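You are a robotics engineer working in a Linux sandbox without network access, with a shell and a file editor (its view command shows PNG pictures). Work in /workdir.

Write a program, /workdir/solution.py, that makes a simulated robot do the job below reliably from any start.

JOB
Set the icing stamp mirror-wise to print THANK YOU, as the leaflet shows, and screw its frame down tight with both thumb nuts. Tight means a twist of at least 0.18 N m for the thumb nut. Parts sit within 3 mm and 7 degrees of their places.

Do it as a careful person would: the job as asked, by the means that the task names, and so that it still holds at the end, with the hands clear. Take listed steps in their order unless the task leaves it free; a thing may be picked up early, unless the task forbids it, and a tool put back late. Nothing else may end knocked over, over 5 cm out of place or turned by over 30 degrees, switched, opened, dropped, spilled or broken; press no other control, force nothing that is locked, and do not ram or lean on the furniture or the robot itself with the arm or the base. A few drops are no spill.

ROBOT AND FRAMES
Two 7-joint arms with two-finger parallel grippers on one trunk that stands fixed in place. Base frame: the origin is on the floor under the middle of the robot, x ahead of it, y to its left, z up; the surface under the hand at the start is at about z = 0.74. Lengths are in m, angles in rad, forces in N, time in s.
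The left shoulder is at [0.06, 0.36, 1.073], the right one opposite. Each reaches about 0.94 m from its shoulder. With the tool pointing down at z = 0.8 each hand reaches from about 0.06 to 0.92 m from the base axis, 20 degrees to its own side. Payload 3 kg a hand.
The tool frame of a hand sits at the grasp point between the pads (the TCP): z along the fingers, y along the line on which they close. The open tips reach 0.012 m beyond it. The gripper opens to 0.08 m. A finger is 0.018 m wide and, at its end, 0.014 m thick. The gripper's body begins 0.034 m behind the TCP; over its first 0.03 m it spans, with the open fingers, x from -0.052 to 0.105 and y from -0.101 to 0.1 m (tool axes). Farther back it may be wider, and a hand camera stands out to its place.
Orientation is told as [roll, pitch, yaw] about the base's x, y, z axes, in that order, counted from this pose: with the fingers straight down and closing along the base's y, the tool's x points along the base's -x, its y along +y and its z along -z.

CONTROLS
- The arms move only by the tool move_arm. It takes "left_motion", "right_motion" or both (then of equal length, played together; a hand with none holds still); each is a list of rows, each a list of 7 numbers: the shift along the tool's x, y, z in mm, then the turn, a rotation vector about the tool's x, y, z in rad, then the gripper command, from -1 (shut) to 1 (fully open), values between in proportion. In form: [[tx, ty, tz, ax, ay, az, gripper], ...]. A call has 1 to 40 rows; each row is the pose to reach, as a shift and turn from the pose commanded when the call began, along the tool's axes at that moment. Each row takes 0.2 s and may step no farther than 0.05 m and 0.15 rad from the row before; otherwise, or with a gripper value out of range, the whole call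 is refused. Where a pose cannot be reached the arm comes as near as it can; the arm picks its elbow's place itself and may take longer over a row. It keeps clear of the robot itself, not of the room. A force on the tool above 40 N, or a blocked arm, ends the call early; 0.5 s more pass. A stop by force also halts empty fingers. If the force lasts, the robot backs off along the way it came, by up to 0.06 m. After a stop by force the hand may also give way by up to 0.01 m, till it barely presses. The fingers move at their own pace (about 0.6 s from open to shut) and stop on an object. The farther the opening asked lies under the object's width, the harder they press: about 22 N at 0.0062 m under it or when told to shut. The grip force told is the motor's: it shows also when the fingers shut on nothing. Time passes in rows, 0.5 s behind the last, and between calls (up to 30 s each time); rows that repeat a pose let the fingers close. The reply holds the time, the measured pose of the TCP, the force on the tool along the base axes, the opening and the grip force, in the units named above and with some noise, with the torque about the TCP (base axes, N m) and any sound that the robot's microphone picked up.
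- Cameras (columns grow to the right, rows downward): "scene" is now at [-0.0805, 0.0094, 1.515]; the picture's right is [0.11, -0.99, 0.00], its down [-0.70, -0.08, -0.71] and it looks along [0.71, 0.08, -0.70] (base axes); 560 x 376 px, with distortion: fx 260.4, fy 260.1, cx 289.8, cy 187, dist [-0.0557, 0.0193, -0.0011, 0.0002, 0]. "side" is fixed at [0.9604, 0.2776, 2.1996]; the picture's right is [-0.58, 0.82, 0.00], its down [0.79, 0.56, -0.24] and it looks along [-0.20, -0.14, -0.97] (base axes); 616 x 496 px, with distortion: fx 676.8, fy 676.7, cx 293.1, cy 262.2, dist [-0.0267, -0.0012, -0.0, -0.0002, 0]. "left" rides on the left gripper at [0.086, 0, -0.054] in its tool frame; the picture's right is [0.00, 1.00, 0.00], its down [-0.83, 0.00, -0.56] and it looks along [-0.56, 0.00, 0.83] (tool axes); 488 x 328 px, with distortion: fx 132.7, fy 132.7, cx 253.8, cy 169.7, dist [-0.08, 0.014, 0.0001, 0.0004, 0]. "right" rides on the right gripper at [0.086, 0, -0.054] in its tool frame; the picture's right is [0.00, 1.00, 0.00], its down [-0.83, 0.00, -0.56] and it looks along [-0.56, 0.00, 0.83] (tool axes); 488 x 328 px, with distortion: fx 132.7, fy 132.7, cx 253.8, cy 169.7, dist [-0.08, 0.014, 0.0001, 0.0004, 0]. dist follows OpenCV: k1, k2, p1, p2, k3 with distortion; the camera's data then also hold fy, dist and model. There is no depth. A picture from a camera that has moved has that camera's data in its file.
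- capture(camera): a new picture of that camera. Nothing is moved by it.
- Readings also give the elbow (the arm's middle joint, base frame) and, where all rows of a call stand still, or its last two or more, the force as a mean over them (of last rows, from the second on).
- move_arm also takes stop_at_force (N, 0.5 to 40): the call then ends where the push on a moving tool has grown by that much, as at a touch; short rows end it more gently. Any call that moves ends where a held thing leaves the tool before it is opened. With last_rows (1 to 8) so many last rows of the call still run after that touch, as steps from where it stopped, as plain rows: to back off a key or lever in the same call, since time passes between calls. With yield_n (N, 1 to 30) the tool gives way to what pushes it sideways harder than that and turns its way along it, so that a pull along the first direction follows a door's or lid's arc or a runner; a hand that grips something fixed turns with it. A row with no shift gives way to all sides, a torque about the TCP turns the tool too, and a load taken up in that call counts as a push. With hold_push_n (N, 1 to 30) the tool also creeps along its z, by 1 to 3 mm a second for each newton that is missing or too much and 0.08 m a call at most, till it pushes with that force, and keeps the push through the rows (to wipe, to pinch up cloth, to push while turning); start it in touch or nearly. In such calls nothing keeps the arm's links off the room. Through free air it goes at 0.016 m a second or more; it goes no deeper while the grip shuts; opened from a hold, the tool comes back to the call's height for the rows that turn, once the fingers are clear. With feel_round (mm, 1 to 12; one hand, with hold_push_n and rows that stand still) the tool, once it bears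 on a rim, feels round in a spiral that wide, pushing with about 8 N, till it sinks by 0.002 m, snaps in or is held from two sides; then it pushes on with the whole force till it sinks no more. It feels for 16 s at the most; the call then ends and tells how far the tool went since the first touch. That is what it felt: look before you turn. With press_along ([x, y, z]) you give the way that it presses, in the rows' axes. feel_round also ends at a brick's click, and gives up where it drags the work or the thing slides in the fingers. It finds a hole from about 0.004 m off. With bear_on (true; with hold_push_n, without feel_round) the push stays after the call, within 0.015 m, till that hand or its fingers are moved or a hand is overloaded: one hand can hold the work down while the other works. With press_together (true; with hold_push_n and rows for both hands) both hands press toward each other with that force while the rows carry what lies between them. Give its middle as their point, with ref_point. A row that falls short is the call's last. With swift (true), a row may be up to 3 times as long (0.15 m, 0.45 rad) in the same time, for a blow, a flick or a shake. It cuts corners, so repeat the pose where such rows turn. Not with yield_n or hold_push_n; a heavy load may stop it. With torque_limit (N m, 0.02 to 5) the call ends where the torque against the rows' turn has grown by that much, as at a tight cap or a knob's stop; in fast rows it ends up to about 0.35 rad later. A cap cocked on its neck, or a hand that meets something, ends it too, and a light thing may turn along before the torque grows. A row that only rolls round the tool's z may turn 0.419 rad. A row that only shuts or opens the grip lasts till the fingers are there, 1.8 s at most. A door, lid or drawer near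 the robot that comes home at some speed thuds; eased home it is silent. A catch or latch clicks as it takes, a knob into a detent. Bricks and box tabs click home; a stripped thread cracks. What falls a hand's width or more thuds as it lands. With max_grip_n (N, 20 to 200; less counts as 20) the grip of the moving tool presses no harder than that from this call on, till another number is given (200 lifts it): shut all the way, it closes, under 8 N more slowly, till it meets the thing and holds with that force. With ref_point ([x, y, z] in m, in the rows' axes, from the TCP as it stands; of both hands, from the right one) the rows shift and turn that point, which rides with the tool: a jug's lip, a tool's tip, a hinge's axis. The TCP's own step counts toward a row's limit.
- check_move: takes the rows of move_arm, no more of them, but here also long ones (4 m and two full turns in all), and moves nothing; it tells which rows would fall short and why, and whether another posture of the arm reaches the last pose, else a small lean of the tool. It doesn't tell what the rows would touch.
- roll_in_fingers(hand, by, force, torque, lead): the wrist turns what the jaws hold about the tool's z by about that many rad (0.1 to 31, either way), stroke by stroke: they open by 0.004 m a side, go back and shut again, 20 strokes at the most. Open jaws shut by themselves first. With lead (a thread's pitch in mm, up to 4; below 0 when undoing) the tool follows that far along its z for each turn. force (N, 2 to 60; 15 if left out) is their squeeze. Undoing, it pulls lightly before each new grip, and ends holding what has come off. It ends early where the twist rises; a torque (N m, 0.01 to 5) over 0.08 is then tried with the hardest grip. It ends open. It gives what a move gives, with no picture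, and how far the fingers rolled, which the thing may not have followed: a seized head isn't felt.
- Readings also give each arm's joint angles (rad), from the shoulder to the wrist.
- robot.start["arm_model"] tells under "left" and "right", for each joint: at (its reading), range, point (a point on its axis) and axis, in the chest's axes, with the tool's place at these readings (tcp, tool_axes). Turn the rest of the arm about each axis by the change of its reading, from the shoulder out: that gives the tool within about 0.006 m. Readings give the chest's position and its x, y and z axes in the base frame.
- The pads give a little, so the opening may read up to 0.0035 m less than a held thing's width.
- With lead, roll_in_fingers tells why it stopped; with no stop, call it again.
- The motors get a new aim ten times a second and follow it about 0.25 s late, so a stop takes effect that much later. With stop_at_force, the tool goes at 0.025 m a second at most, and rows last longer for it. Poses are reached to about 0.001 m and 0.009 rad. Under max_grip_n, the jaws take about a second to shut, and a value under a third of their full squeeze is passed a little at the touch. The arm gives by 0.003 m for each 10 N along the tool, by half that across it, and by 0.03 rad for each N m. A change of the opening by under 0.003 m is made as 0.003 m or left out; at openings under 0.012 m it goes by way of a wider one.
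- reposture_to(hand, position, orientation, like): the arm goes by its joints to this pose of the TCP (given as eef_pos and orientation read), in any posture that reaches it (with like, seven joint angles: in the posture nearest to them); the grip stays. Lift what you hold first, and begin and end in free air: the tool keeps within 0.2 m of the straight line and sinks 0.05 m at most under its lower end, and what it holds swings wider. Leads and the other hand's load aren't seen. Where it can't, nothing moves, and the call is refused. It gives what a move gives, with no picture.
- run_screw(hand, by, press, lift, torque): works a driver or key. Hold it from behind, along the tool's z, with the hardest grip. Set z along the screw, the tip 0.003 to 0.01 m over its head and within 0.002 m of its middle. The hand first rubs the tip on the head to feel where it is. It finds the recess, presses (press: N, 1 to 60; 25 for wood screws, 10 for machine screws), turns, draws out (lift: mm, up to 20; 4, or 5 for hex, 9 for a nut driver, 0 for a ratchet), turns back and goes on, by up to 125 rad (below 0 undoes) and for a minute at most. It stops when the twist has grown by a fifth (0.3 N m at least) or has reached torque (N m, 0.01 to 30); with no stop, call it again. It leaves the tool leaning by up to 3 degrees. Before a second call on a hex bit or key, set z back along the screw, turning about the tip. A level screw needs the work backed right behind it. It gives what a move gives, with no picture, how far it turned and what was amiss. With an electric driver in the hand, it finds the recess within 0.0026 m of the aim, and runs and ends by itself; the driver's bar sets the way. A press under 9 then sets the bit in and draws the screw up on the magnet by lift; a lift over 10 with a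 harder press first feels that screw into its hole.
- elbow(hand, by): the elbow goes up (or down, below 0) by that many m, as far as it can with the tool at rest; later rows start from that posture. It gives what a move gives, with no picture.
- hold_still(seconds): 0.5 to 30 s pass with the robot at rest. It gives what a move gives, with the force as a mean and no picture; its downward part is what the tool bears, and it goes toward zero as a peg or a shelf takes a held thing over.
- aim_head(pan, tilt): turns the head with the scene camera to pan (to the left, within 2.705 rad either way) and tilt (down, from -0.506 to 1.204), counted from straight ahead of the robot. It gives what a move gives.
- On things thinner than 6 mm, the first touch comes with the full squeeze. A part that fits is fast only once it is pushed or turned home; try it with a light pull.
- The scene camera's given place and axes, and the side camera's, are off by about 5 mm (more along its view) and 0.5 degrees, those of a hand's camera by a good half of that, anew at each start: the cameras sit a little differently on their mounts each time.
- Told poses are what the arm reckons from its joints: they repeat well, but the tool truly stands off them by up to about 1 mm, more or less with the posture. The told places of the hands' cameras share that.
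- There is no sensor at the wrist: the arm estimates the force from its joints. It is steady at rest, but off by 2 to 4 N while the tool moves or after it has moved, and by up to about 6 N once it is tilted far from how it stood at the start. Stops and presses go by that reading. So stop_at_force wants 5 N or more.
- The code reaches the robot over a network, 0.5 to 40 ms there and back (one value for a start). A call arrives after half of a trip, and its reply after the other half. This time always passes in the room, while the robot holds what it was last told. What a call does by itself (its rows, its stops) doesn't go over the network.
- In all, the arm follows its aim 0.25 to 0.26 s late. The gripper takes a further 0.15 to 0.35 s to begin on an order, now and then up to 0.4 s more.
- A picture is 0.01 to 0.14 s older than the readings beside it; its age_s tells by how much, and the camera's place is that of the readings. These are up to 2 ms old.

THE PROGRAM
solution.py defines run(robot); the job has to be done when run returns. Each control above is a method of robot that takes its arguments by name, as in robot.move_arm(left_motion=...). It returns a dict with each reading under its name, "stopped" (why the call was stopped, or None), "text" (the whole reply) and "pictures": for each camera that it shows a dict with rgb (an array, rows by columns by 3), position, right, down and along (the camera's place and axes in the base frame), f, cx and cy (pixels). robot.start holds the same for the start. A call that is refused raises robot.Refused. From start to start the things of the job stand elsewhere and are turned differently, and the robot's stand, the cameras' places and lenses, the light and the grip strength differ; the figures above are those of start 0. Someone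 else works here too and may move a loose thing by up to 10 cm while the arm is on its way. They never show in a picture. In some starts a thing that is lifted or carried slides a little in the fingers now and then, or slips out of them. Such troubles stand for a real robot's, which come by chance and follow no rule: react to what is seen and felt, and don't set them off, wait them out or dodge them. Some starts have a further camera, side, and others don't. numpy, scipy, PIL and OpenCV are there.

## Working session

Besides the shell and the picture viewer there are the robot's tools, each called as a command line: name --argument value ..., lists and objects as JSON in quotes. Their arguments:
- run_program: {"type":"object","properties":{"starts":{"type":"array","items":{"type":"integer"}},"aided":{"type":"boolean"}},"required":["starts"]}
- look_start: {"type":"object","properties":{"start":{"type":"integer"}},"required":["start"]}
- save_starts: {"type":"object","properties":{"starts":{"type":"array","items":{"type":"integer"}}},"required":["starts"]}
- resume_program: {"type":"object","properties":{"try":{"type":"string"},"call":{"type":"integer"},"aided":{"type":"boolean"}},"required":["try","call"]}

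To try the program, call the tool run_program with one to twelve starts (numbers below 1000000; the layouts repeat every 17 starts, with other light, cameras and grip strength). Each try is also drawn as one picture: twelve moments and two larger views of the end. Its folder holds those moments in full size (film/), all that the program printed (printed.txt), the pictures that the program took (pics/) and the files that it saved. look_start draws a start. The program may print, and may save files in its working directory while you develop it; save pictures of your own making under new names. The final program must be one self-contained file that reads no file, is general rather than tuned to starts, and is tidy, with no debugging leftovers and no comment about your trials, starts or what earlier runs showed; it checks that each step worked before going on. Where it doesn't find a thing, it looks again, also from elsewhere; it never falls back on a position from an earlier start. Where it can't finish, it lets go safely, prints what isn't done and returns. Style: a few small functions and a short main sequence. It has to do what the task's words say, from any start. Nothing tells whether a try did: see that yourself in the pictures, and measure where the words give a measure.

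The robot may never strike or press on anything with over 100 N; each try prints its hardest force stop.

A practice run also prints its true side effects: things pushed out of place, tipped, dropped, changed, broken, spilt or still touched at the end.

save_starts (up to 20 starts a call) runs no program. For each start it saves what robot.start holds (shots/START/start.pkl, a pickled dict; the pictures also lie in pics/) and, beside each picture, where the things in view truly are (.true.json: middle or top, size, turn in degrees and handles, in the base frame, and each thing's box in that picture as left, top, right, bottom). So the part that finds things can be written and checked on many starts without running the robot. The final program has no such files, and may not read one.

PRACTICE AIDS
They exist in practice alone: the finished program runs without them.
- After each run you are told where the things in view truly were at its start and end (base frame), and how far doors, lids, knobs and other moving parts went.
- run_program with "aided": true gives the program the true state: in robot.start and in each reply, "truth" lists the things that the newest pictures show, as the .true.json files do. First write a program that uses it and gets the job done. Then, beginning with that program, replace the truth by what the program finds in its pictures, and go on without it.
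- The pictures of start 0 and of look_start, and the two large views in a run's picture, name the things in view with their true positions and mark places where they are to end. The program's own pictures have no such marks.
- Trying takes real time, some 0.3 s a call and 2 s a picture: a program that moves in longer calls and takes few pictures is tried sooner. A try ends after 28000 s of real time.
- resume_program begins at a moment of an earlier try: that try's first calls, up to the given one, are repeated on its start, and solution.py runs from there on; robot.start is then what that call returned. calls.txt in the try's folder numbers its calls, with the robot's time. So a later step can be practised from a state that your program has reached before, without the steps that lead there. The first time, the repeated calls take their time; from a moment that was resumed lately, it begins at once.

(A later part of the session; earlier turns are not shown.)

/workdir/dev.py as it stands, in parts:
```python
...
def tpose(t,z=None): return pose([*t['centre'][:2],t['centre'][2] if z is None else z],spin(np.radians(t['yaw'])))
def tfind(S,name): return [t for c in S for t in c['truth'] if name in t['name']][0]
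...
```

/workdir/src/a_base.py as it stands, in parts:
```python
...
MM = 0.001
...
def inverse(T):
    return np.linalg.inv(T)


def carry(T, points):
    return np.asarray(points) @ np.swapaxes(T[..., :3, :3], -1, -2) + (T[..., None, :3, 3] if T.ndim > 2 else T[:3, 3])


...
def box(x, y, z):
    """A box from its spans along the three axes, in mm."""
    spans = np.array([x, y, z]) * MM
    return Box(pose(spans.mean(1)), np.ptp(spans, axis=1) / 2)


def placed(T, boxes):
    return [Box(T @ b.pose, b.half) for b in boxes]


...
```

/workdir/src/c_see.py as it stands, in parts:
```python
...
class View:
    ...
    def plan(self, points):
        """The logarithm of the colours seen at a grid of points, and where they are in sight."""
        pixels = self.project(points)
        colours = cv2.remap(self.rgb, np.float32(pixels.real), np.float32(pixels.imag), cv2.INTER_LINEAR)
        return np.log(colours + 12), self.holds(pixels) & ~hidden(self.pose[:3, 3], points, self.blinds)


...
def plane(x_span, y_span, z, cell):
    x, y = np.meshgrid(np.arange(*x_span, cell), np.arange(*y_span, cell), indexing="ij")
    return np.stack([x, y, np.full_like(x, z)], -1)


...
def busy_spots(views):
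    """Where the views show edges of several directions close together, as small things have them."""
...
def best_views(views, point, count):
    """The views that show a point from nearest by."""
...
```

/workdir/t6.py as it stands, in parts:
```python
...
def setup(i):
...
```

View /workdir/v/a.png

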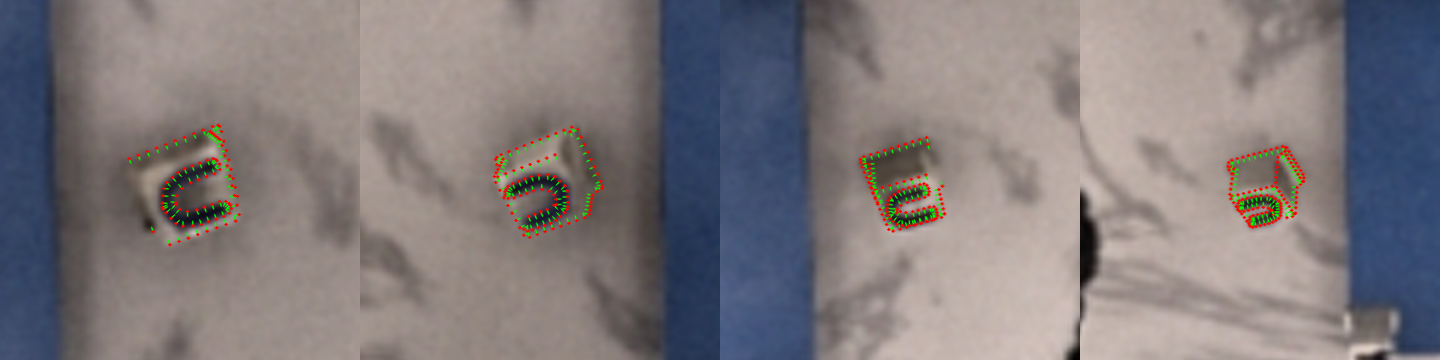

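```bash
cd /workdir && cat t6.py t7.py data.py | cut -c1-220; grep -c . t7.out; head -20 t7.out | cut -c1-200
```

```text
from dev import *
from multiprocessing import Pool
cv2.setNumThreads(0)
MO=pickle.load(open('mounts.pkl','rb'))
FING=[box((-11,11),(s*38,s*70)[::s],(-60,13)) for s in (1,-1)]+[box((-54,38),(-102,102),(-100,-33))]
def setup(i):
    S,M=views_of(i,MO[i])
    C=[c for c in S if c['tag']=='survey']
    for c in C: c['view'].blinds=placed(c['tool'],FING)
    tr={}
    for c in C:
        for t in c['truth']:
            if 'tile' in t['name'] or 'nut' in t['name']: tr[(t['name'],tuple(t['centre']))]=t
    return S,C,list(tr.values())
def feats(i):
    S,C,tr=setup(i)
    cell=2*MM
    grid_=plane((0.48,0.96),(-0.52,0.56),0.76,cell)
    b=tpose(tfind(S,'board'),0.752)
    out=[]
    for c in C:
        v=c['view']
        col,sight=v.plan(grid_)
        rel=v.pose[:3,3]-grid_
        steep=rel[...,2]/np.linalg.norm(rel,axis=-1)
        F=np.stack([col[...,1],col[...,0]-col[...,2],col[...,1]-col[...,2]],-1)
        q=np.uint8(np.clip((F-[4.5,0,0])*[70,70,70]+128,0,255))
        bg=(cv2.medianBlur(q,31).astype(np.float32)-128)/70+[4.5,0,0]
        out.append((np.float32(F-bg),np.float32(sight*steep**4*(steep>0.55))))
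    return grid_,out,tr
if __name__=='__main__':
    ims=[]
    for i in map(int,sys.argv[1:]):
        g,out,tr=feats(i)
        W=sum(w for _,w in out)+1e-6
        mean=lambda f: sum(f(r)*w for r,w in out)/W
        maps=[mean(lambda r:r[...,0])*300+128,mean(lambda r:abs(r[...,0]))*600,mean(lambda r:abs(r[...,1]))*600]
        for m in maps:
            im=np.dstack([m]*3).clip(0,255).astype(np.uint8)
            for t in tr: cv2.circle(im,(int((t['centre'][1]+0.52)/0.002),int((t['centre'][0]-0.48)/0.002)),14,(255,0,0),1)
            ims.append(im[::-1,::-1])
    save(grid(ims,3),'v/a.png')
from t6 import *
def one(i):
    S,C,tr=setup(i);V=[c['view'] for c in C];t0=time.time()
    Q=busy_spots(V);t1=time.time()
    ex=[placed(tpose(tfind(S,'block'),0.77),[box((-111,111),(-52,52),(-99,99))])[0],placed(tpose(tfind(S,'stamp frame'),0.77),[box((-108,108),(-52,52),(-99,99))])[0]]
    others=placed(tpose(tfind(S,'block'),BLOCK_TOP),BLOCK_BOXES)
    F=[]
    for q in Q:
        if any((abs(carry(inverse(T),q))<h).all() for T,h in ex): continue
        W=best_views(V,q,4)
        if len(W)>1: F.append(recognise(W,q-0.003*UP,WIDE,others))
    F.sort(key=lambda f:-f[0]);G=[]
    for f in F:
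        if all(apart(f[2],g[2])>0.02 for g in G): G.append(f)
    P=np.array([t['centre'] for t in tr]);X=np.array([g[2][:3,3] for g in G]);D=np.linalg.norm(X[:,None,:2]-P[:,:2],axis=-1)
    false=[(round(float(G[k][0]),2),G[k][1],X[k].round(2).tolist()) for k in range(len(G)) if D[k].min()>0.012][:2]
    nm=lambda t: t['name'].split()[-2].upper().replace('HEART','heart').replace('THUMB','nut') if t['tilt']<60 else 'tile'
    A=[(round(float(G[D[:,j].argmin()][0]),2),G[D[:,j].argmin()][1],int(D[:,j].min()*1e3),nm(tr[j]),tr[j]['tilt'],int(D[:,j].argmin())) for j in range(len(P))]
    true=sorted(A)[:2]
    return len(F),round(time.time()-t1),true,false,'WRONG',[a for a in A if (a[1]!=a[3] or a[2]>4) and a not in true]
for i,r in enumerate(Pool(2).imap(one,range(17))): print(i,*r,flush=True)
from tools import *
RUNS=sorted(glob.glob('/workdir/runs/01[34]_start*'),key=lambda r:int(r.split('start')[1])%17)
def shots(i): return pickle.load(open(RUNS[i]+'/shots.pkl','rb'))
def crop(c,p,r=36,k=2):
    u=np.int32(proj(c,p));im=np.pad(c['rgb'],((99,99),(99,99),(0,0)))[u[1]+99-r:u[1]+99+r,u[0]+99-r:u[0]+99+r]
    return up(im,k)
def true_of(c,name,p):
    T=[t for t in c['truth'] if t['name']==name]
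    return min(T,key=lambda t:np.linalg.norm(np.array(t['centre'])-p)) if T else None
11
0 17 60 [(0.48, 'tile', 1, 'T', 0, 11), (0.52, 'N', 0, 'N', 0, 10)] [(0.19, 'tile', [0.86, -0.21, 0.75]), (0.17, 'tile', [0.56, 0.41, 0.76])] WRONG []
1 20 69 [(0.63, 'N', 1, 'N', 0, 10), (0.63, 'tile', 1, 'tile', 102, 11)] [(0.27, 'tile', [0.93, -0.3, 0.76]), (0.25, 'tile', [0.94, -0.33, 0.75])] WRONG []
2 21 69 [(0.52, 'tile', 2, 'Y', 0, 11), (0.65, 'H', 1, 'H', 0, 10)] [(0.28, 'tile', [0.93, 0.24, 0.76]), (0.2, 'tile', [0.91, 0.33, 0.77])] WRONG []
3 18 62 [(0.53, 'U', 1, 'U', 0, 11), (0.54, 'tile', 2, 'tile', 90, 10)] [(0.26, 'tile', [0.53, 0.34, 0.75]), (0.17, 'tile', [0.57, -0.27, 0.76])] WRONG []
4 15 49 [(0.37, 'tile', 4, 'tile', 90, 11), (0.39, 'tile', 2, 'Y', 0, 10)] [(0.13, 'tile', [0.56, -0.32, 0.76]), (0.07, 'tile', [0.8, -0.09, 0.76])] WRONG []
5 16 55 [(0.32, 'tile', 2, 'N', 0, 11), (0.47, 'tile', 2, 'tile', 90, 10)] [(0.18, 'tile', [0.85, -0.31, 0.75]), (0.12, 'tile', [0.83, 0.33, 0.74])] WRONG []
6 14 54 [(0.45, 'tile', 2, 'tile', 102, 11), (0.67, 'Y', 1, 'Y', 0, 10)] [(0.1, 'tile', [0.55, -0.34, 0.75]), (0.0, 'nut', [0.51, 0.33, 0.75])] WRONG [(0.8, 'K', 51, 'K', 0, 7)]
7 17 95 [(0.4, 'H', 0, 'H', 0, 11), (0.54, 'tile', 1, 'tile', 102, 10)] [(0.25, 'tile', [0.52, 0.39, 0.76]), (0.18, 'tile', [0.52, -0.18, 0.76])] WRONG [(0.59, 'tile', 1, 'N', 0, 9)]
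8 19 135 [(0.16, 'tile', 21, 'U', 0, 12), (0.49, 'Y', 1, 'Y', 0, 10)] [(0.24, 'tile', [0.94, 0.26, 0.77]), (0.16, 'tile', [0.75, -0.31, 0.76])] WRONG []
9 23 123 [(0.37, 'tile', 0, 'tile', 155, 11), (0.61, 'tile', 1, 'tile', 102, 10)] [(0.29, 'tile', [0.93, 0.03, 0.75]), (0.28, 'tile', [0.92, 0.01, 0.76])] WRONG [(0.85, 'K', 52, 'heart', 0, 6)]
10 19 66 [(0.29, 'tile', 30, 'U', 0, 11), (0.56, 'tile', 2, 'T', 0, 10)] [(0.29, 'tile', [0.68, -0.31, 0.74]), (0.19, 'tile', [0.61, -0.3, 0.76])] WRONG []
```

```bash
cd /workdir && cat > t10.py <<'E'
from t6 import *
def ink(views,c):
    pts=c+plane((-14*MM,15*MM),(-14*MM,15*MM),0,MM)
    out=[]
    for v in views:
        col,sight=v.plan(pts);g=col[...,1]
        out.append(np.median(g)-np.percentile(g,4))
    return np.sort(out)
def one(i):
    S,C,tr=setup(i);V=[c['view'] for c in C]
    Q=busy_spots(V)
    ex=[placed(tpose(tfind(S,'block'),0.77),[box((-111,111),(-52,52),(-99,99))])[0],placed(tpose(tfind(S,'stamp frame'),0.77),[box((-108,108),(-52,52),(-99,99))])[0]]
    P=np.array([t['centre'] for t in tr]);out=[];r=0
    for q in Q:
        if any((abs(carry(inverse(T),q))<h).all() for T,h in ex): continue
        W=best_views(V,q,4)
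        if len(W)>1:
            d=np.linalg.norm(P[:,:2]-q[:2],axis=1);j=d.argmin();r+=1
            if d[j]>0.02 or P[j,2]<0.756: out.append('%s%d:%.2f'%('F' if d[j]>0.035 else 'n' if d[j]>0.02 else 'T',r,ink(W,q)[-2]))
    return out
for i,r in enumerate(Pool(2).imap(one,range(17))): print(i,*r,flush=True)
E
export OMP_NUM_THREADS=1 OPENBLAS_NUM_THREADS=1; python t10.py
```

```text
0 T10:0.69 T14:0.87 F15:0.18 F16:0.62 F17:0.37 F18:0.53
1 T4:1.02 T10:0.54 T11:0.59 T13:1.03 T14:0.72 n15:0.28 F16:0.28 F17:0.30 F18:0.42 F19:0.74 F20:0.43
2 F15:0.32 F16:0.63 F17:0.40 F18:0.59 F19:0.80 F20:0.53 F21:0.67 F22:0.42
3 T11:0.88 T12:0.42 T13:0.46 n14:0.33 F15:0.75 F16:0.30 F17:0.51 F18:0.51 F19:0.62
4 T11:0.65 F14:0.70 F15:0.48
5 T11:0.81 T13:0.39 T14:0.60 F15:0.66 F16:0.26 F17:0.71 F18:0.61
6 n12:0.55 F13:0.53 F14:0.19
7 T10:0.47 F12:0.18 T13:0.47 T14:0.66 F15:0.62 F16:0.39 F17:0.46 F18:0.74
8 T8:0.98 T9:0.84 T12:0.96 F13:0.74 F14:0.52 F15:0.83 F16:0.54 F17:0.49 F18:0.38 F19:0.60 F20:0.73
9 T9:0.72 n12:1.00 T13:0.48 T14:0.61 T15:0.37 F16:0.32 F17:0.52 F18:0.15 F19:0.51 F20:0.69 F21:0.04 F22:0.68 F23:0.34
10 T8:0.92 F10:1.04 T11:0.71 F15:0.40 F16:0.61 F17:0.55 F18:0.29 F19:0.27 F20:0.65
11 T9:0.73 T11:0.81 n13:0.62 F14:0.30 T15:0.63 F16:0.45 F17:0.58 F18:0.57 F19:0.06 F20:0.28 F21:0.19 F22:0.07 F23:0.13 F24:0.26
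12 F13:0.60 T14:0.64 F15:0.52 T16:0.62 F17:0.82 F18:0.21 F19:0.45 F20:0.18 F21:0.59
13 T11:0.77 T13:0.69 F14:0.24 F15:0.31 F16:0.84 F17:0.47 F18:0.76
14 F8:0.16 F13:0.79 F14:0.78 T15:0.60 F16:0.92 F17:0.25 F18:0.04 F19:0.01 F20:0.21 F21:0.07 F22:0.53 F23:0.56 F24:0.62 F25:0.79 F26:0.55
15 T14:0.88 F15:0.63 F16:0.55 F17:0.20 F18:0.73 F19:0.36
16 T12:0.70 T13:0.39 F14:0.47 n15:0.37 F16:0.50 F17:0.14 F18:0.34 F19:0.15 F20:0.57 F21:0.24 F22:0.71
```

```bash
cd /workdir && cat build.sh && wc -l src/*.py z_dev.py && cat src/a_base.py src/b_shapes.py
```

```text
#!/bin/sh
# build.sh final | dev [experiment.py]
cd /workdir
if [ "$1" = final ]; then cat src/*.py > solution.py; else cat src/*.py z_dev.py $2 > solution.py; fi
python -c "compile(open('solution.py').read(),'s','exec')" && wc -l solution.py
  109 src/a_base.py
  116 src/b_shapes.py
  303 src/c_see.py
  154 src/d_move.py
  159 src/e_plan.py
  175 src/f_scene.py
  245 src/g_job.py
   97 z_dev.py
 1358 total
"""Sets the icing stamp mirror-wise to THANK YOU and screws its frame down."""
import itertools
from collections import namedtuple

import cv2
import numpy as np
from scipy import ndimage, sparse
from scipy.spatial.transform import Rotation

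MM = 0.001
UP = np.array([0.0, 0.0, 1.0])
DOWN = np.diag([-1.0, 1.0, -1.0])
CORNERS = np.array(list(itertools.product((-1, 1), repeat=3)))


# ---------------------------------------------------------------- geometry

def rot(vector):
    return Rotation.from_rotvec(vector).as_matrix()


def rotvec(matrix):
    return Rotation.from_matrix(matrix).as_rotvec()


def spin(angle):
    return rot(np.multiply.outer(angle, UP))


def unit(v):
    return v / np.maximum(np.linalg.norm(v, axis=-1, keepdims=True), 1e-12)


def wrap(angle):
    return (angle + np.pi) % (2 * np.pi) - np.pi


def swing(a, b):
    """The smallest turn, as a rotation vector, that takes direction a to b."""
    axis = np.cross(a, b)
    return unit(axis + 1e-11) * np.arctan2(np.linalg.norm(axis), np.dot(a, b))


def pose(position=(0, 0, 0), rotation=np.eye(3)):
    T = np.zeros(np.broadcast_shapes(np.shape(position)[:-1], np.shape(rotation)[:-2]) + (4, 4))
    T[..., :3, :3], T[..., :3, 3], T[..., 3, 3] = rotation, position, 1
    return T


def step(six):
    return pose(six[:3], rot(six[3:]))


def inverse(T):
    return np.linalg.inv(T)


def carry(T, points):
    return np.asarray(points) @ np.swapaxes(T[..., :3, :3], -1, -2) + (T[..., None, :3, 3] if T.ndim > 2 else T[:3, 3])


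def moved(T, shift):
    return pose(shift) @ T


def heading(T):
    return np.arctan2(T[1, 0], T[0, 0])


def tilt(T):
    return np.arccos(np.clip(T[2, 2], -1, 1))


def apart(A, B):
    return np.linalg.norm(A[:3, 3] - B[:3, 3])


Box = namedtuple("Box", "pose half")


def box(x, y, z):
    """A box from its spans along the three axes, in mm."""
    spans = np.array([x, y, z]) * MM
    return Box(pose(spans.mean(1)), np.ptp(spans, axis=1) / 2)


def placed(T, boxes):
    return [Box(T @ b.pose, b.half) for b in boxes]


def corners_of(boxes):
    return np.concatenate([carry(T, CORNERS * half) for T, half in boxes])


def crossing(solid, start, ray, margin):
    """At which multiples of their length rays enter and leave a box."""
    T, half = solid
    start, ray = (start - T[:3, 3]) @ T[:3, :3], ray @ T[:3, :3] + 1e-12
    middle, reach = -start / ray, (half + margin) / abs(ray)
    return (middle - reach).max(-1), (middle + reach).min(-1)


def hidden(eye, points, boxes):
    """Which points lie behind one of the boxes, seen from the eye."""
    result = np.zeros(np.broadcast_shapes(eye.shape, points.shape)[:-1], bool)
    for solid in boxes:
        enter, leave = crossing(solid, eye, points - eye, -0.2 * MM)
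        result |= (enter < leave) & (enter < 1) & (leave > 0)
    return result


# ---------------------------------------------------------------- the things' shapes (mm)

TABLE, BOARD_TOP = 0.740, 0.752

# Mixes of red, green and blue in which a part stands out brighter than what is round it.
LIGHT, DARK, PALE = (0, 1, 0), (0, -1, 0), (1, 0, 0)
TEAL, BLUE, YELLOW, STEEL, WOOD = (-0.7, 1, -0.3), (-1, 0, 1), (0.5, 0.5, -1), (1, 0.5, -1), (1, 0, -1)

# Points on a part's edges, each with the normals of the two faces that meet there, and what may hide them.
Edges = namedtuple("Edges", "colour points along first second length blinds")
Shape = namedtuple("Shape", "parts boxes")


def oblong(half_x, half_y, x=0, y=0):
    return np.array([[-1, -1], [1, -1], [1, 1], [-1, 1]]) * [half_x, half_y] + [x, y]


def ring(radius, corners=24):
    angles = np.arange(corners) * 2 * np.pi / corners
    return radius * np.c_[np.cos(angles), np.sin(angles)]


def prism(colour, outlines, low, high, spacing, blinds=(), axes=(0, 1, 2)):
    """The edges of a prism. Its outlines run anticlockwise, those of its holes clockwise."""
    rows = []

    def add(a, b, first, second):
        length = np.linalg.norm(b - a)
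        count = max(1, round(length / spacing))
        for k in range(count):
            rows.append([*(a + (b - a) * (k + 0.5) / count), *(b - a) / length, *first, *second, length / count])

    for outline in outlines:
        corners = np.c_[outline, np.zeros(len(outline))]
        walls = unit(np.cross(np.roll(corners, -1, 0) - corners, UP))
        for a, b, wall, last in zip(corners, np.roll(corners, -1, 0), walls, np.roll(walls, 1, 0)):
            add(a + high * UP, b + high * UP, UP, wall)
            add(a + low * UP, b + low * UP, -UP, wall)
            if np.cross(last, wall)[2] > 0 and high - low > spacing:
                add(a + low * UP, a + high * UP, last, wall)
    rows = np.array(rows)
    points, along, first, second = (rows[:, 3 * k + np.array(axes)] for k in range(4))
    return Edges(colour, points * MM, along, first, second, rows[:, 12] * MM, blinds)


PITCH, ROW, STUD = 23, 22, 94
POCKETS = [oblong(10.5, 13.5, PITCH * i, ROW * j)[::-1] for i in range(-2, 3) for j in (-1, 1)]
WINDOWS = [oblong(56.7, 10.5, 0, ROW * j)[::-1] for j in (-1, 1)]

# The board, the block and the frame have their origin in the middle of their top face.
BOARD = Shape([prism(BLUE, [oblong(300, 165)], -12, 0, 12)], [box((-300, 300), (-165, 165), (-12, 0))])
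BLOCK_BOXES = [box((-111, 111), (-52, 52), (-24, -4)), box((-108, 108), (-49, -35.5), (-4, 0)),
               box((-108, 108), (35.5, 49), (-4, 0)), *(box((x - 3, x + 3), (-3, 3), (-4, 15)) for x in (-STUD, STUD))]
BLOCK = Shape([prism(TEAL, [oblong(108, 49)], -4, 0, 4, BLOCK_BOXES), prism(TEAL, POCKETS, -10, 0, 4, BLOCK_BOXES)],
              BLOCK_BOXES)
LIPS = [box((-55, 55), (y - 1.5, y + 1.5), (-2.5, 12.5)) for y in (-50.5, 50.5)]
FRAME = Shape([prism(PALE, [oblong(108, 52), *WINDOWS], -2.5, 0, 4, LIPS)], LIPS)
PLATE = box((-108, 108), (-52, 52), (-2.5, 0))
BLOCK_TOP, FRAME_TOP = 0.7766, 0.767
FRAME_SEAT = pose(2.9 * MM * UP)

# A nut has its origin in its middle and z along its thread.
NUT_BOXES = [Box(pose(rotation=spin(a)), np.array([12.4, 5.1, 5.5]) * MM) for a in np.arange(4) * np.pi / 4]
NUT = Shape([prism(YELLOW, [ring(13.4)], -5.5, 5.5, 12), prism(PALE, [ring(2.9, 12)[::-1]], -5.5, 5.5, 12)], NUT_BOXES)

# A tile has its origin in the middle of its body, z toward the glyph and y toward the glyph's top.
STROKES = {
    "T": [[(-6, 6.7), (6, 6.7)], [(0, 6.7), (0, -6.7)]],
    "H": [[(-5.5, -6.7), (-5.5, 6.7)], [(5.5, -6.7), (5.5, 6.7)], [(-5.5, 0), (5.5, 0)]],
    "A": [[(-6.2, -6.7), (0, 6.9), (6.2, -6.7)], [(-4, -2.4), (4, -2.4)], [(0, -2), (0, 5)]],
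    "N": [[(-5.5, 6.7), (-5.5, -6.7), (5.5, 6.7), (5.5, -6.7)]],
    "K": [[(5.2, -6.7), (5.2, 6.7)], [(-5.5, 6.9), (5, -1.5)], [(-5.8, -6.8), (2, 0.6)]],
    "Y": [[(-5.8, 6.8), (0, 0), (5.8, 6.8)], [(0, 0), (0, -6.8)]],
    "O": [[(5.5 * np.sin(a), 6.9 * np.cos(a)) for a in np.linspace(0, 2 * np.pi, 13)]],
    "U": [[(-5.3, 6.7), (-5.3, -1), (-4, -4.7), (0, -6.4), (4, -4.7), (5.3, -1), (5.3, 6.7)]],
    "heart": [[(0, -5.7), (6.2, 2.5), (5.6, 5.2), (3.3, 6), (0, 4), (-3.3, 6), (-5.6, 5.2), (-6.2, 2.5), (0, -5.7)]],
}
TILE_SECTION = np.array([[-13, -10], [13, -10], [13, -6], [10, -6], [10, 10], [-10, 10], [-10, -6], [-13, -6]])
TILE_BOXES = [box((-10, 10), (-10, 10), (-10, 10)), box((-10, 10), (-13, 13), (-10, -6)),
              box((-7, 7), (-8, 8), (10, 13.5))]
TILE = Shape([prism(LIGHT, [TILE_SECTION], -10, 10, 2.5, TILE_BOXES, axes=(2, 0, 1))], TILE_BOXES)


def glyph_picture(name):
    """A glyph as it stands on its tile, at 16 pixels a mm, with x down the rows."""
    canvas = np.zeros((288, 288), np.uint8)
    lines = [np.int32(np.round(np.array(line)[:, ::-1] * 16 + 143.5)) for line in STROKES[name]]
    cv2.polylines(canvas, lines, False, 255, 45)
    return cv2.fillPoly(canvas, lines, 255) if name == "heart" else canvas


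def glyph_outlines(name):
    contours, _ = cv2.findContours(glyph_picture(name), cv2.RETR_CCOMP, cv2.CHAIN_APPROX_NONE)
    return [(cv2.approxPolyDP(contour, 4, True)[:, 0, ::-1] - 143.5) / 16 for contour in contours]


def lettered(outlines):
    return Shape([*TILE.parts, prism(DARK, outlines, 10, 13.5, 2, TILE_BOXES[:2])], TILE_BOXES)


SHAPES = {name: lettered(glyph_outlines(name)) for name in STROKES}
SHAPES.update(tile=lettered([oblong(6.5, 7.5)]), cube=TILE, nut=NUT)

# The ways in which a tile rests on a flat top: upright, on a flush side, on a flange and on its glyph.
RESTS = [rot(np.radians(v)) for v in ((0, 0, 0), (0, 90, 0), (101, 0, 0), (180, 0, 0))]

# The glyphs and their seats on the block as the leaflet shows them, from the robot's left: the far row first.
TYPE = [(glyph, pose([PITCH * (k - 2) * MM, ROW * row * MM, 5.4 * MM]))
        for row, glyphs in ((1, "K N A H T"), (-1, "heart U O Y heart")) for k, glyph in enumerate(glyphs.split())]

# What shows of the block under the frame: its wooden base and the glyphs.
LETTERING = [outline + seat[:2, 3] / MM for glyph, seat in TYPE for outline in glyph_outlines(glyph)]
STAMP = Shape([prism(WOOD, [oblong(111, 52)], -24, -4, 2, placed(FRAME_SEAT, [PLATE, *LIPS])),
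               prism(DARK, LETTERING, 15.4, 18.9, 4)], BLOCK_BOXES)
```

```bash
cd /workdir && cat src/c_see.py
```

```text
# ---------------------------------------------------------------- seeing

def gradient(image):
    return (cv2.Sobel(image, -1, 1, 0) + 1j * cv2.Sobel(image, -1, 0, 1)) / 8


class View:
    """A picture from a hand's camera. The mount holds that camera's measured error."""

    def __init__(self, picture, position, mount, blinds):
        self.rgb = np.asarray(picture["rgb"], np.float32)
        self.told = pose(position, np.array([picture[k] for k in ("right", "down", "along")]).T)
        self.focus = picture["f"], picture.get("fy", picture["f"])
        self.centre = complex(picture["cx"], picture["cy"])
        self.lens = picture.get("dist", np.zeros(5))
        self.mount, self.blinds, self.channels, self.slopes = mount, blinds, {}, {}

    @property
    def pose(self):
        return self.told @ step(self.mount)

    def project(self, points):
        """Where points appear, as column + 1j * row."""
        T = self.pose
        local = (points - T[:3, 3]) @ T[:3, :3]
        depth = np.maximum(local[..., 2], 1e-3)
        x, y = local[..., 0] / depth, local[..., 1] / depth
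        k1, k2, p1, p2, k3 = self.lens
        r2 = x * x + y * y
        bend = 1 + r2 * (k1 + r2 * (k2 + r2 * k3))
        u = x * bend + 2 * p1 * x * y + p2 * (r2 + 2 * x * x)
        v = y * bend + 2 * p2 * x * y + p1 * (r2 + 2 * y * y)
        return self.focus[0] * u + 1j * self.focus[1] * v + self.centre

    def holds(self, pixels, margin=4):
        rows, columns = self.rgb.shape[:2]
        return (pixels.real > margin) & (pixels.real < columns - margin) & (pixels.imag > margin) & (pixels.imag < 0.78 * rows)

    def channel(self, colour, blur):
        if (colour, blur) not in self.channels:
            self.channels[colour, blur] = cv2.GaussianBlur(self.rgb @ np.float32(colour), (0, 0), blur)
        return self.channels[colour, blur]

    def slope(self, colour, blur):
        """Which way a colour grows at each pixel, as a complex number that is about 1 long at an edge."""
        if (colour, blur) not in self.slopes:
            slope = gradient(self.channel(colour, blur))
            self.slopes[colour, blur] = slope / np.hypot(abs(slope), np.float32(2.5 / blur))
        return self.slopes[colour, blur]

    def plan(self, points):
        """The logarithm of the colours seen at a grid of points, and where they are in sight."""
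        pixels = self.project(points)
        colours = cv2.remap(self.rgb, np.float32(pixels.real), np.float32(pixels.imag), cv2.INTER_LINEAR)
        return np.log(colours + 12), self.holds(pixels) & ~hidden(self.pose[:3, 3], points, self.blinds)


def outline(view, edges, T):
    """How a part's edges should look at the pose(s) T: their pixels, their normals toward the
    brighter side, their length in pixels (0 where out of sight) and how sure that side is."""
    eye = (carry(inverse(T), view.pose[None, :3, 3]))
    sight = unit(eye - edges.points)
    first, second = (sight * edges.first).sum(-1), (sight * edges.second).sum(-1)
    pixels = view.project(carry(T, edges.points))
    tangent = (view.project(carry(T, edges.points + edges.along * MM)) - pixels) / MM
    normal = 1j * tangent / (abs(tangent) + 1e-9)
    across = np.cross(edges.along, sight)
    inward = -np.sign((across * (edges.first + edges.second)).sum(-1))
    rise_1, rise_2 = T[..., 2, :3] @ edges.first.T, T[..., 2, :3] @ edges.second.T
    crease = np.minimum(first, second) > 0
    shade = np.sign((across * (edges.first - edges.second)).sum(-1)) * (rise_1 - rise_2)
    side = np.where(crease, shade, inward)
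    sure = np.where(crease, np.minimum(abs(shade), 1), 1)
    seen = (np.maximum(first, second) > 0.05) & view.holds(pixels) & ~hidden(eye, edges.points, edges.blinds)
    seen &= ~crease | ((edges.colour == LIGHT) & (np.minimum(first, second) > 0.25))
    return pixels, normal * np.where(side < 0, -1, 1), abs(tangent) * edges.length * seen, sure


def find_edges(view, shape, T, radius, others):
    """Searches across each edge of a shape for the step in the picture."""
    found = []
    for edges in shape.parts:
        pixels, normal, length, sure = outline(view, edges, T)
        keep = (length > 0) & ~hidden(view.pose[:3, 3], carry(T, edges.points), view.blinds + others)
        offsets = np.arange(-radius - 0.75, radius + 0.8, 0.25)
        probes = pixels[keep, None, None] + normal[keep, None, None] * (offsets[:, None] + 1j * np.arange(-1, 2))
        profile = ndimage.map_coordinates(view.channel(edges.colour, 0.6), [probes.imag, probes.real],
                                          order=1, mode="nearest").mean(-1)
        slope = profile[:, 4:] - profile[:, :-4]
        slope = np.where(sure[keep, None] < 0.4, abs(slope), slope)
        peak = (slope[:, 1:-1] > slope[:, :-2]) & (slope[:, 1:-1] >= slope[:, 2:])
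        merit = np.where(peak, slope[:, 1:-1], 0) * np.exp(-(offsets[3:-3] / radius) ** 2)
        best, index = merit.argmax(1), np.arange(len(merit))
        a, b, c = (slope[index, best + k] for k in range(3))
        shift = offsets[3:-3][best] + 0.125 * np.clip((a - c) / np.minimum(a - 2 * b + c, -1e-6), -1, 1)
        weight = (merit.max(1) > 0) * b * b / (b * b + 25) * np.minimum(length[keep], 3) / 3
        found.append((edges.points[keep], pixels[keep] + shift * normal[keep], normal[keep], weight))
    return [np.concatenate(column) for column in zip(*found)]


def solve(residuals, weights, scale, slack):
    """A robust least-squares step. The slack tells how far each unknown is likely to be off."""
    base = residuals(np.zeros(len(slack)))
    jacobian = np.array([(residuals(0.01 * row) - base) / 0.01 for row in np.diag(slack)]).T
    change = np.zeros(len(slack))
    for _ in range(6):
        weight = weights / (1 + ((base + jacobian @ change) / scale) ** 2)
        change = -np.linalg.solve(jacobian.T @ (jacobian * weight[:, None]) + np.eye(len(slack)),
                                  jacobian.T @ (weight * base))
    return change * slack


FREE = np.array([0.01, 0.01, 0.01, 0.3, 0.3, 0.3])
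FLAT = FREE * [1, 1, 0, 0, 0, 1]


def refine(views, shape, T, slack=FREE, others=(), radii=(4, 3, 2, 1.5)):
    """Fits a shape's pose to the edges in the views."""
    for radius in radii:
        matches = [find_edges(view, shape, T, radius, list(others)) for view in views]

        def residuals(change):
            moved = T @ step(change)
            return np.concatenate([((view.project(carry(moved, points)) - pixels) / normal).real
                                   for view, (points, pixels, normal, _) in zip(views, matches)])

        T = T @ step(solve(residuals, np.concatenate([match[3] for match in matches]), radius / 4, slack))
    return T


def mount_error(views, poses):
    """How a camera truly sits on its hand, from the poses that the block seems to have in its views."""
    relative = [inverse(view.pose) @ T for view, T in zip(views, poses)]
    level = pose([*poses[0][:2, 3], BLOCK_TOP], spin(heading(poses[0])))

    def residuals(change):
        errors = [inverse(level @ step(change[6:])) @ view.told @ step(change[:6]) @ T
                  for view, T in zip(views, relative)]
        return np.concatenate([np.r_[E[:3, 3] / (0.4 * MM), rotvec(E[:3, :3]) / 0.002] for E in errors])

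    return solve(residuals, 1, 3, np.r_[[2.5 * MM] * 3, [0.004] * 3, FLAT])[:6]


def plane(x_span, y_span, z, cell):
    x, y = np.meshgrid(np.arange(*x_span, cell), np.arange(*y_span, cell), indexing="ij")
    return np.stack([x, y, np.full_like(x, z)], -1)


def spot_slab(views, colour, half, z):
    """Roughly where an oblong of a colour lies, with its long side across the robot."""
    cell = 4 * MM
    grid = plane((0.4, 1.0), (-0.56, 0.6), z, cell)
    plans = [view.plan(grid) for view in views]
    seen = sum(sight for _, sight in plans)
    tint = sum((colours @ colour) * sight for colours, sight in plans) / np.maximum(seen, 1)
    tint = np.float32(np.where(seen, tint, np.median(tint[seen > 0])))
    extent = np.hypot(*half) + 0.02
    offsets = plane((-extent, extent), (-extent, extent), 0, cell)
    best = -np.inf, None
    for yaw in np.radians(np.arange(-135, -44, 2.5)):
        outside = (abs(offsets @ spin(yaw))[..., :2] - half).max(-1)
        inner, outer = (outside < 0) & (outside > -0.016), (outside > 0) & (outside < 0.012)
        match = cv2.filter2D(tint, -1, np.float32(inner / inner.sum() - outer / outer.sum()))
        cell_index = np.unravel_index(match.argmax(), match.shape)
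        if match[cell_index] > best[0]:
            best = match[cell_index], pose(grid[cell_index], spin(yaw))
    return best[1]


def agreement(views, shape, poses, shifts=np.zeros((1, 3)), blur=0.7):
    """How well the edges in the views bear out each pose at each shift, from about 0 to 1."""
    def flat(pixels):
        return np.int32(np.round(pixels.imag) * slope.shape[1] + np.round(pixels.real))

    score, total = 0, 1e-9
    for view, edges in itertools.product(views, shape.parts):
        pixels, normal, length, sure = outline(view, edges, poses)
        centre = poses[0, :3, 3]
        moves = view.project(centre + shifts) - view.project(centre)
        slope = view.slope(edges.colour, blur)
        row, column = np.nonzero(length)
        spots, index = np.unique(np.round(pixels[row, column]), return_inverse=True)
        probes = flat(spots)[:, None] + flat(moves)
        field = slope.take(probes, mode="clip")
        for power, share in ((1, 0.6 * sure), (2, 1 - 0.6 * sure)):
            template = (length * share * normal.conj() ** power)[row, column].astype(np.complex64)
            score = score + (sparse.csr_matrix((template, (row, index)), (len(poses), len(spots))) @ field ** power).real
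        total = total + length.sum(1, keepdims=True)
    return score / total


def directions(count):
    """Directions spread evenly over the sphere, from straight up to straight down."""
    z, angle = np.linspace(1, -1, count), np.arange(count) * np.pi * (3 - 5 ** 0.5)
    return np.c_[np.sqrt(1 - z * z) * np.cos(angle), np.sqrt(1 - z * z) * np.sin(angle), z]


TILE_TURNS = np.array([rot(swing(UP, d)) @ spin(a) for d in directions(170) for a in np.arange(12) * np.pi / 12])
NUT_TURNS = np.array([rot(swing(UP, d)) for d in directions(300)[:165]])
CUBE_TURNS = [pose(rotation=rot(swing(UP, d)) @ spin(a)) for d in (*np.eye(3), *-np.eye(3)) for a in (0, np.pi / 2)]
NEAR = np.array(list(itertools.product(range(-8, 9, 2), range(-8, 9, 2), range(-9, 10, 3)))) * MM
WIDE = np.array(list(itertools.product(range(-21, 22, 3), range(-21, 22, 3), range(-8, 9, 4)))) * MM


def guesses(views, kind, turns, centre, shifts):
    """A thing's best place near a point for each of some attitudes, with its score, the best first."""
    scores = agreement(views, SHAPES[kind], pose(centre, turns), shifts, blur=1.6)
    return [(scores[k].max(), kind, pose(centre + shifts[scores[k].argmax()], turns[k]))
            for k in np.argsort(-scores.max(1))[:8]]


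def best_fit(views, options, count, others):
    """Fits the most promising of some guesses and gives the best of them as merit, kind and pose."""
    fits = [(kind, refine(views, SHAPES[kind], T, others=others, radii=(3, 2, 1.5)))
            for _, kind, T in sorted(options, key=lambda option: -option[0])[:count]]
    return max(((merit(views, kind, T), kind, T) for kind, T in fits), key=lambda fit: fit[0])


def busy_spots(views):
    """Where the views show edges of several directions close together, as small things have them."""
    grid = plane((0.46, 0.96), (-0.56, 0.6), BOARD_TOP + 8 * MM, 1.5 * MM)
    total, weights = 0, 1e-9
    for view in views:
        colours, sight = view.plan(grid)
        slope = gradient(cv2.GaussianBlur(colours[..., 0], (0, 0), 0.8))
        square = slope ** 2 / (abs(slope) ** 2 + 0.06 ** 2)
        edges, real, imaginary = (cv2.GaussianBlur(part.copy(), (0, 0), 6) for part in (abs(square), square.real, square.imag))
        ray = view.pose[:3, 3] - grid
        weight = cv2.erode(np.uint8(sight), np.ones((21, 21))) * np.maximum(unit(ray)[..., 2] - 0.55, 0) ** 2
        total, weights = total + weight * np.sqrt(abs(edges - np.hypot(real, imaginary))), weights + weight
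    busy = total / weights * (weights > 0.03)
    peaks = (busy == ndimage.maximum_filter(busy, 15)) & (busy > 0.5)
    return grid[peaks][np.argsort(-busy[peaks])]


def best_views(views, point, count):
    """The views that show a point from nearest by."""
    def distance(view):
        eye = view.pose[:3, 3]
        clear = view.holds(view.project(point), 25) and not hidden(eye, point + CORNERS * 0.015, view.blinds).any()
        return np.linalg.norm(eye - point) + (not clear)
    return [view for view in sorted(views, key=distance)[:count] if distance(view) < 1]


def ink_mismatch(views, T):
    """How far the colours in the views speak against a tile's letter being on the face that T says."""
    face = plane((-7 * MM, 8 * MM), (-7 * MM, 8 * MM), 0, 2 * MM)
    plain = np.concatenate([carry(turn, face + 10 * MM * UP) for turn in CUBE_TURNS[::2] if turn[2, 2] < 0.5])
    inked = face * [0.8, 0.9, 0] + 12.3 * MM * UP
    tints = []
    for points in (plain, inked):
        tints.append([])
        for view in views:
            colours, sight = view.plan(carry(T, points))
            sight &= ~hidden(view.pose[:3, 3], carry(T, points), placed(T, TILE_BOXES[:2]))
            tints[-1].extend((colours[..., 0] - colours[..., 2])[sight])
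    stray, ink = (np.clip(abs(np.array(tint) - np.median(tints[0] or [0])) / 0.2 - 0.6, 0, 1) for tint in tints)
    return (stray.sum() + np.maximum(0, 0.45 * len(ink) - ink.sum()) * 3) / max(len(stray) + len(ink), 1)


GLYPH_GRID = plane((-8.75 * MM, 9 * MM), (-8.75 * MM, 9 * MM), 12.5 * MM, 0.5 * MM)
GLYPHS = {name: cv2.GaussianBlur(cv2.resize(glyph_picture(name), (36, 36), interpolation=cv2.INTER_AREA) / 255, (0, 0), 1)
          for name in STROKES}


def likeness(views, glyph, T):
    """How much a tile's face looks like a glyph, in shade and in tint, in the view that faces it best."""
    view = max(views, key=lambda view: unit(view.pose[:3, 3] - T[:3, 3]) @ T[:3, 2])
    red, green, blue = view.plan(carry(T, GLYPH_GRID))[0].reshape(-1, 3).T
    tint = red - blue if glyph == "heart" else blue - red
    return np.mean([np.corrcoef(ink + 1e-6 * np.arange(len(ink)), GLYPHS[glyph].ravel())[0, 1] for ink in (-green, tint)])


def yellowness(views, T):
    """How yellow the views are where a nut would be, from 0 to 1."""
    body = carry(T, np.c_[ring(9 * MM, 12), np.zeros(12)])[None]
    return np.clip(2 * np.median([view.plan(body)[0] @ YELLOW for view in views]) - 0.8, 0, 1)


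def merit(views, kind, T):
    fit = agreement(views, SHAPES[kind], T[None]).item()
    if kind == "cube":
        return fit
    if kind == "nut":
        return fit * yellowness(views, T)
    return fit - ink_mismatch(views, T) + (1.5 * (likeness(views, kind, T) - 0.65) if kind in GLYPHS else 0)


def recognise(views, centre, shifts, others=()):
    """The nut or tile near a point. A tile whose glyph does not face up is of the kind "tile"."""
    nut = best_fit(views, guesses(views, "nut", NUT_TURNS, centre, shifts), 3, others)
    if nut[0] > 0.55:
        return nut
    cube = best_fit(views, guesses(views, "cube", TILE_TURNS, centre, shifts), 6, others)[2]
    loose = best_fit(views, [(0, "tile", cube @ turn) for turn in CUBE_TURNS], len(CUBE_TURNS), others)
    turns = spin(np.arange(36) * np.pi / 18)
    lying = [best_fit(views, guesses(views, "tile", turns @ rest, centre, shifts), 2, others) for rest in RESTS[1:]]
    if 0.2 < tilt(loose[2]) < 1.1:
        turns = np.concatenate([turns, loose[2][:3, :3] @ turns[::9]])
    standing = best_fit(views, [guess for glyph in GLYPHS for guess in guesses(views, glyph, turns, centre, shifts)[:3]], 12, others)
    return max([nut, loose, standing, *lying], key=lambda fit: fit[0])
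```

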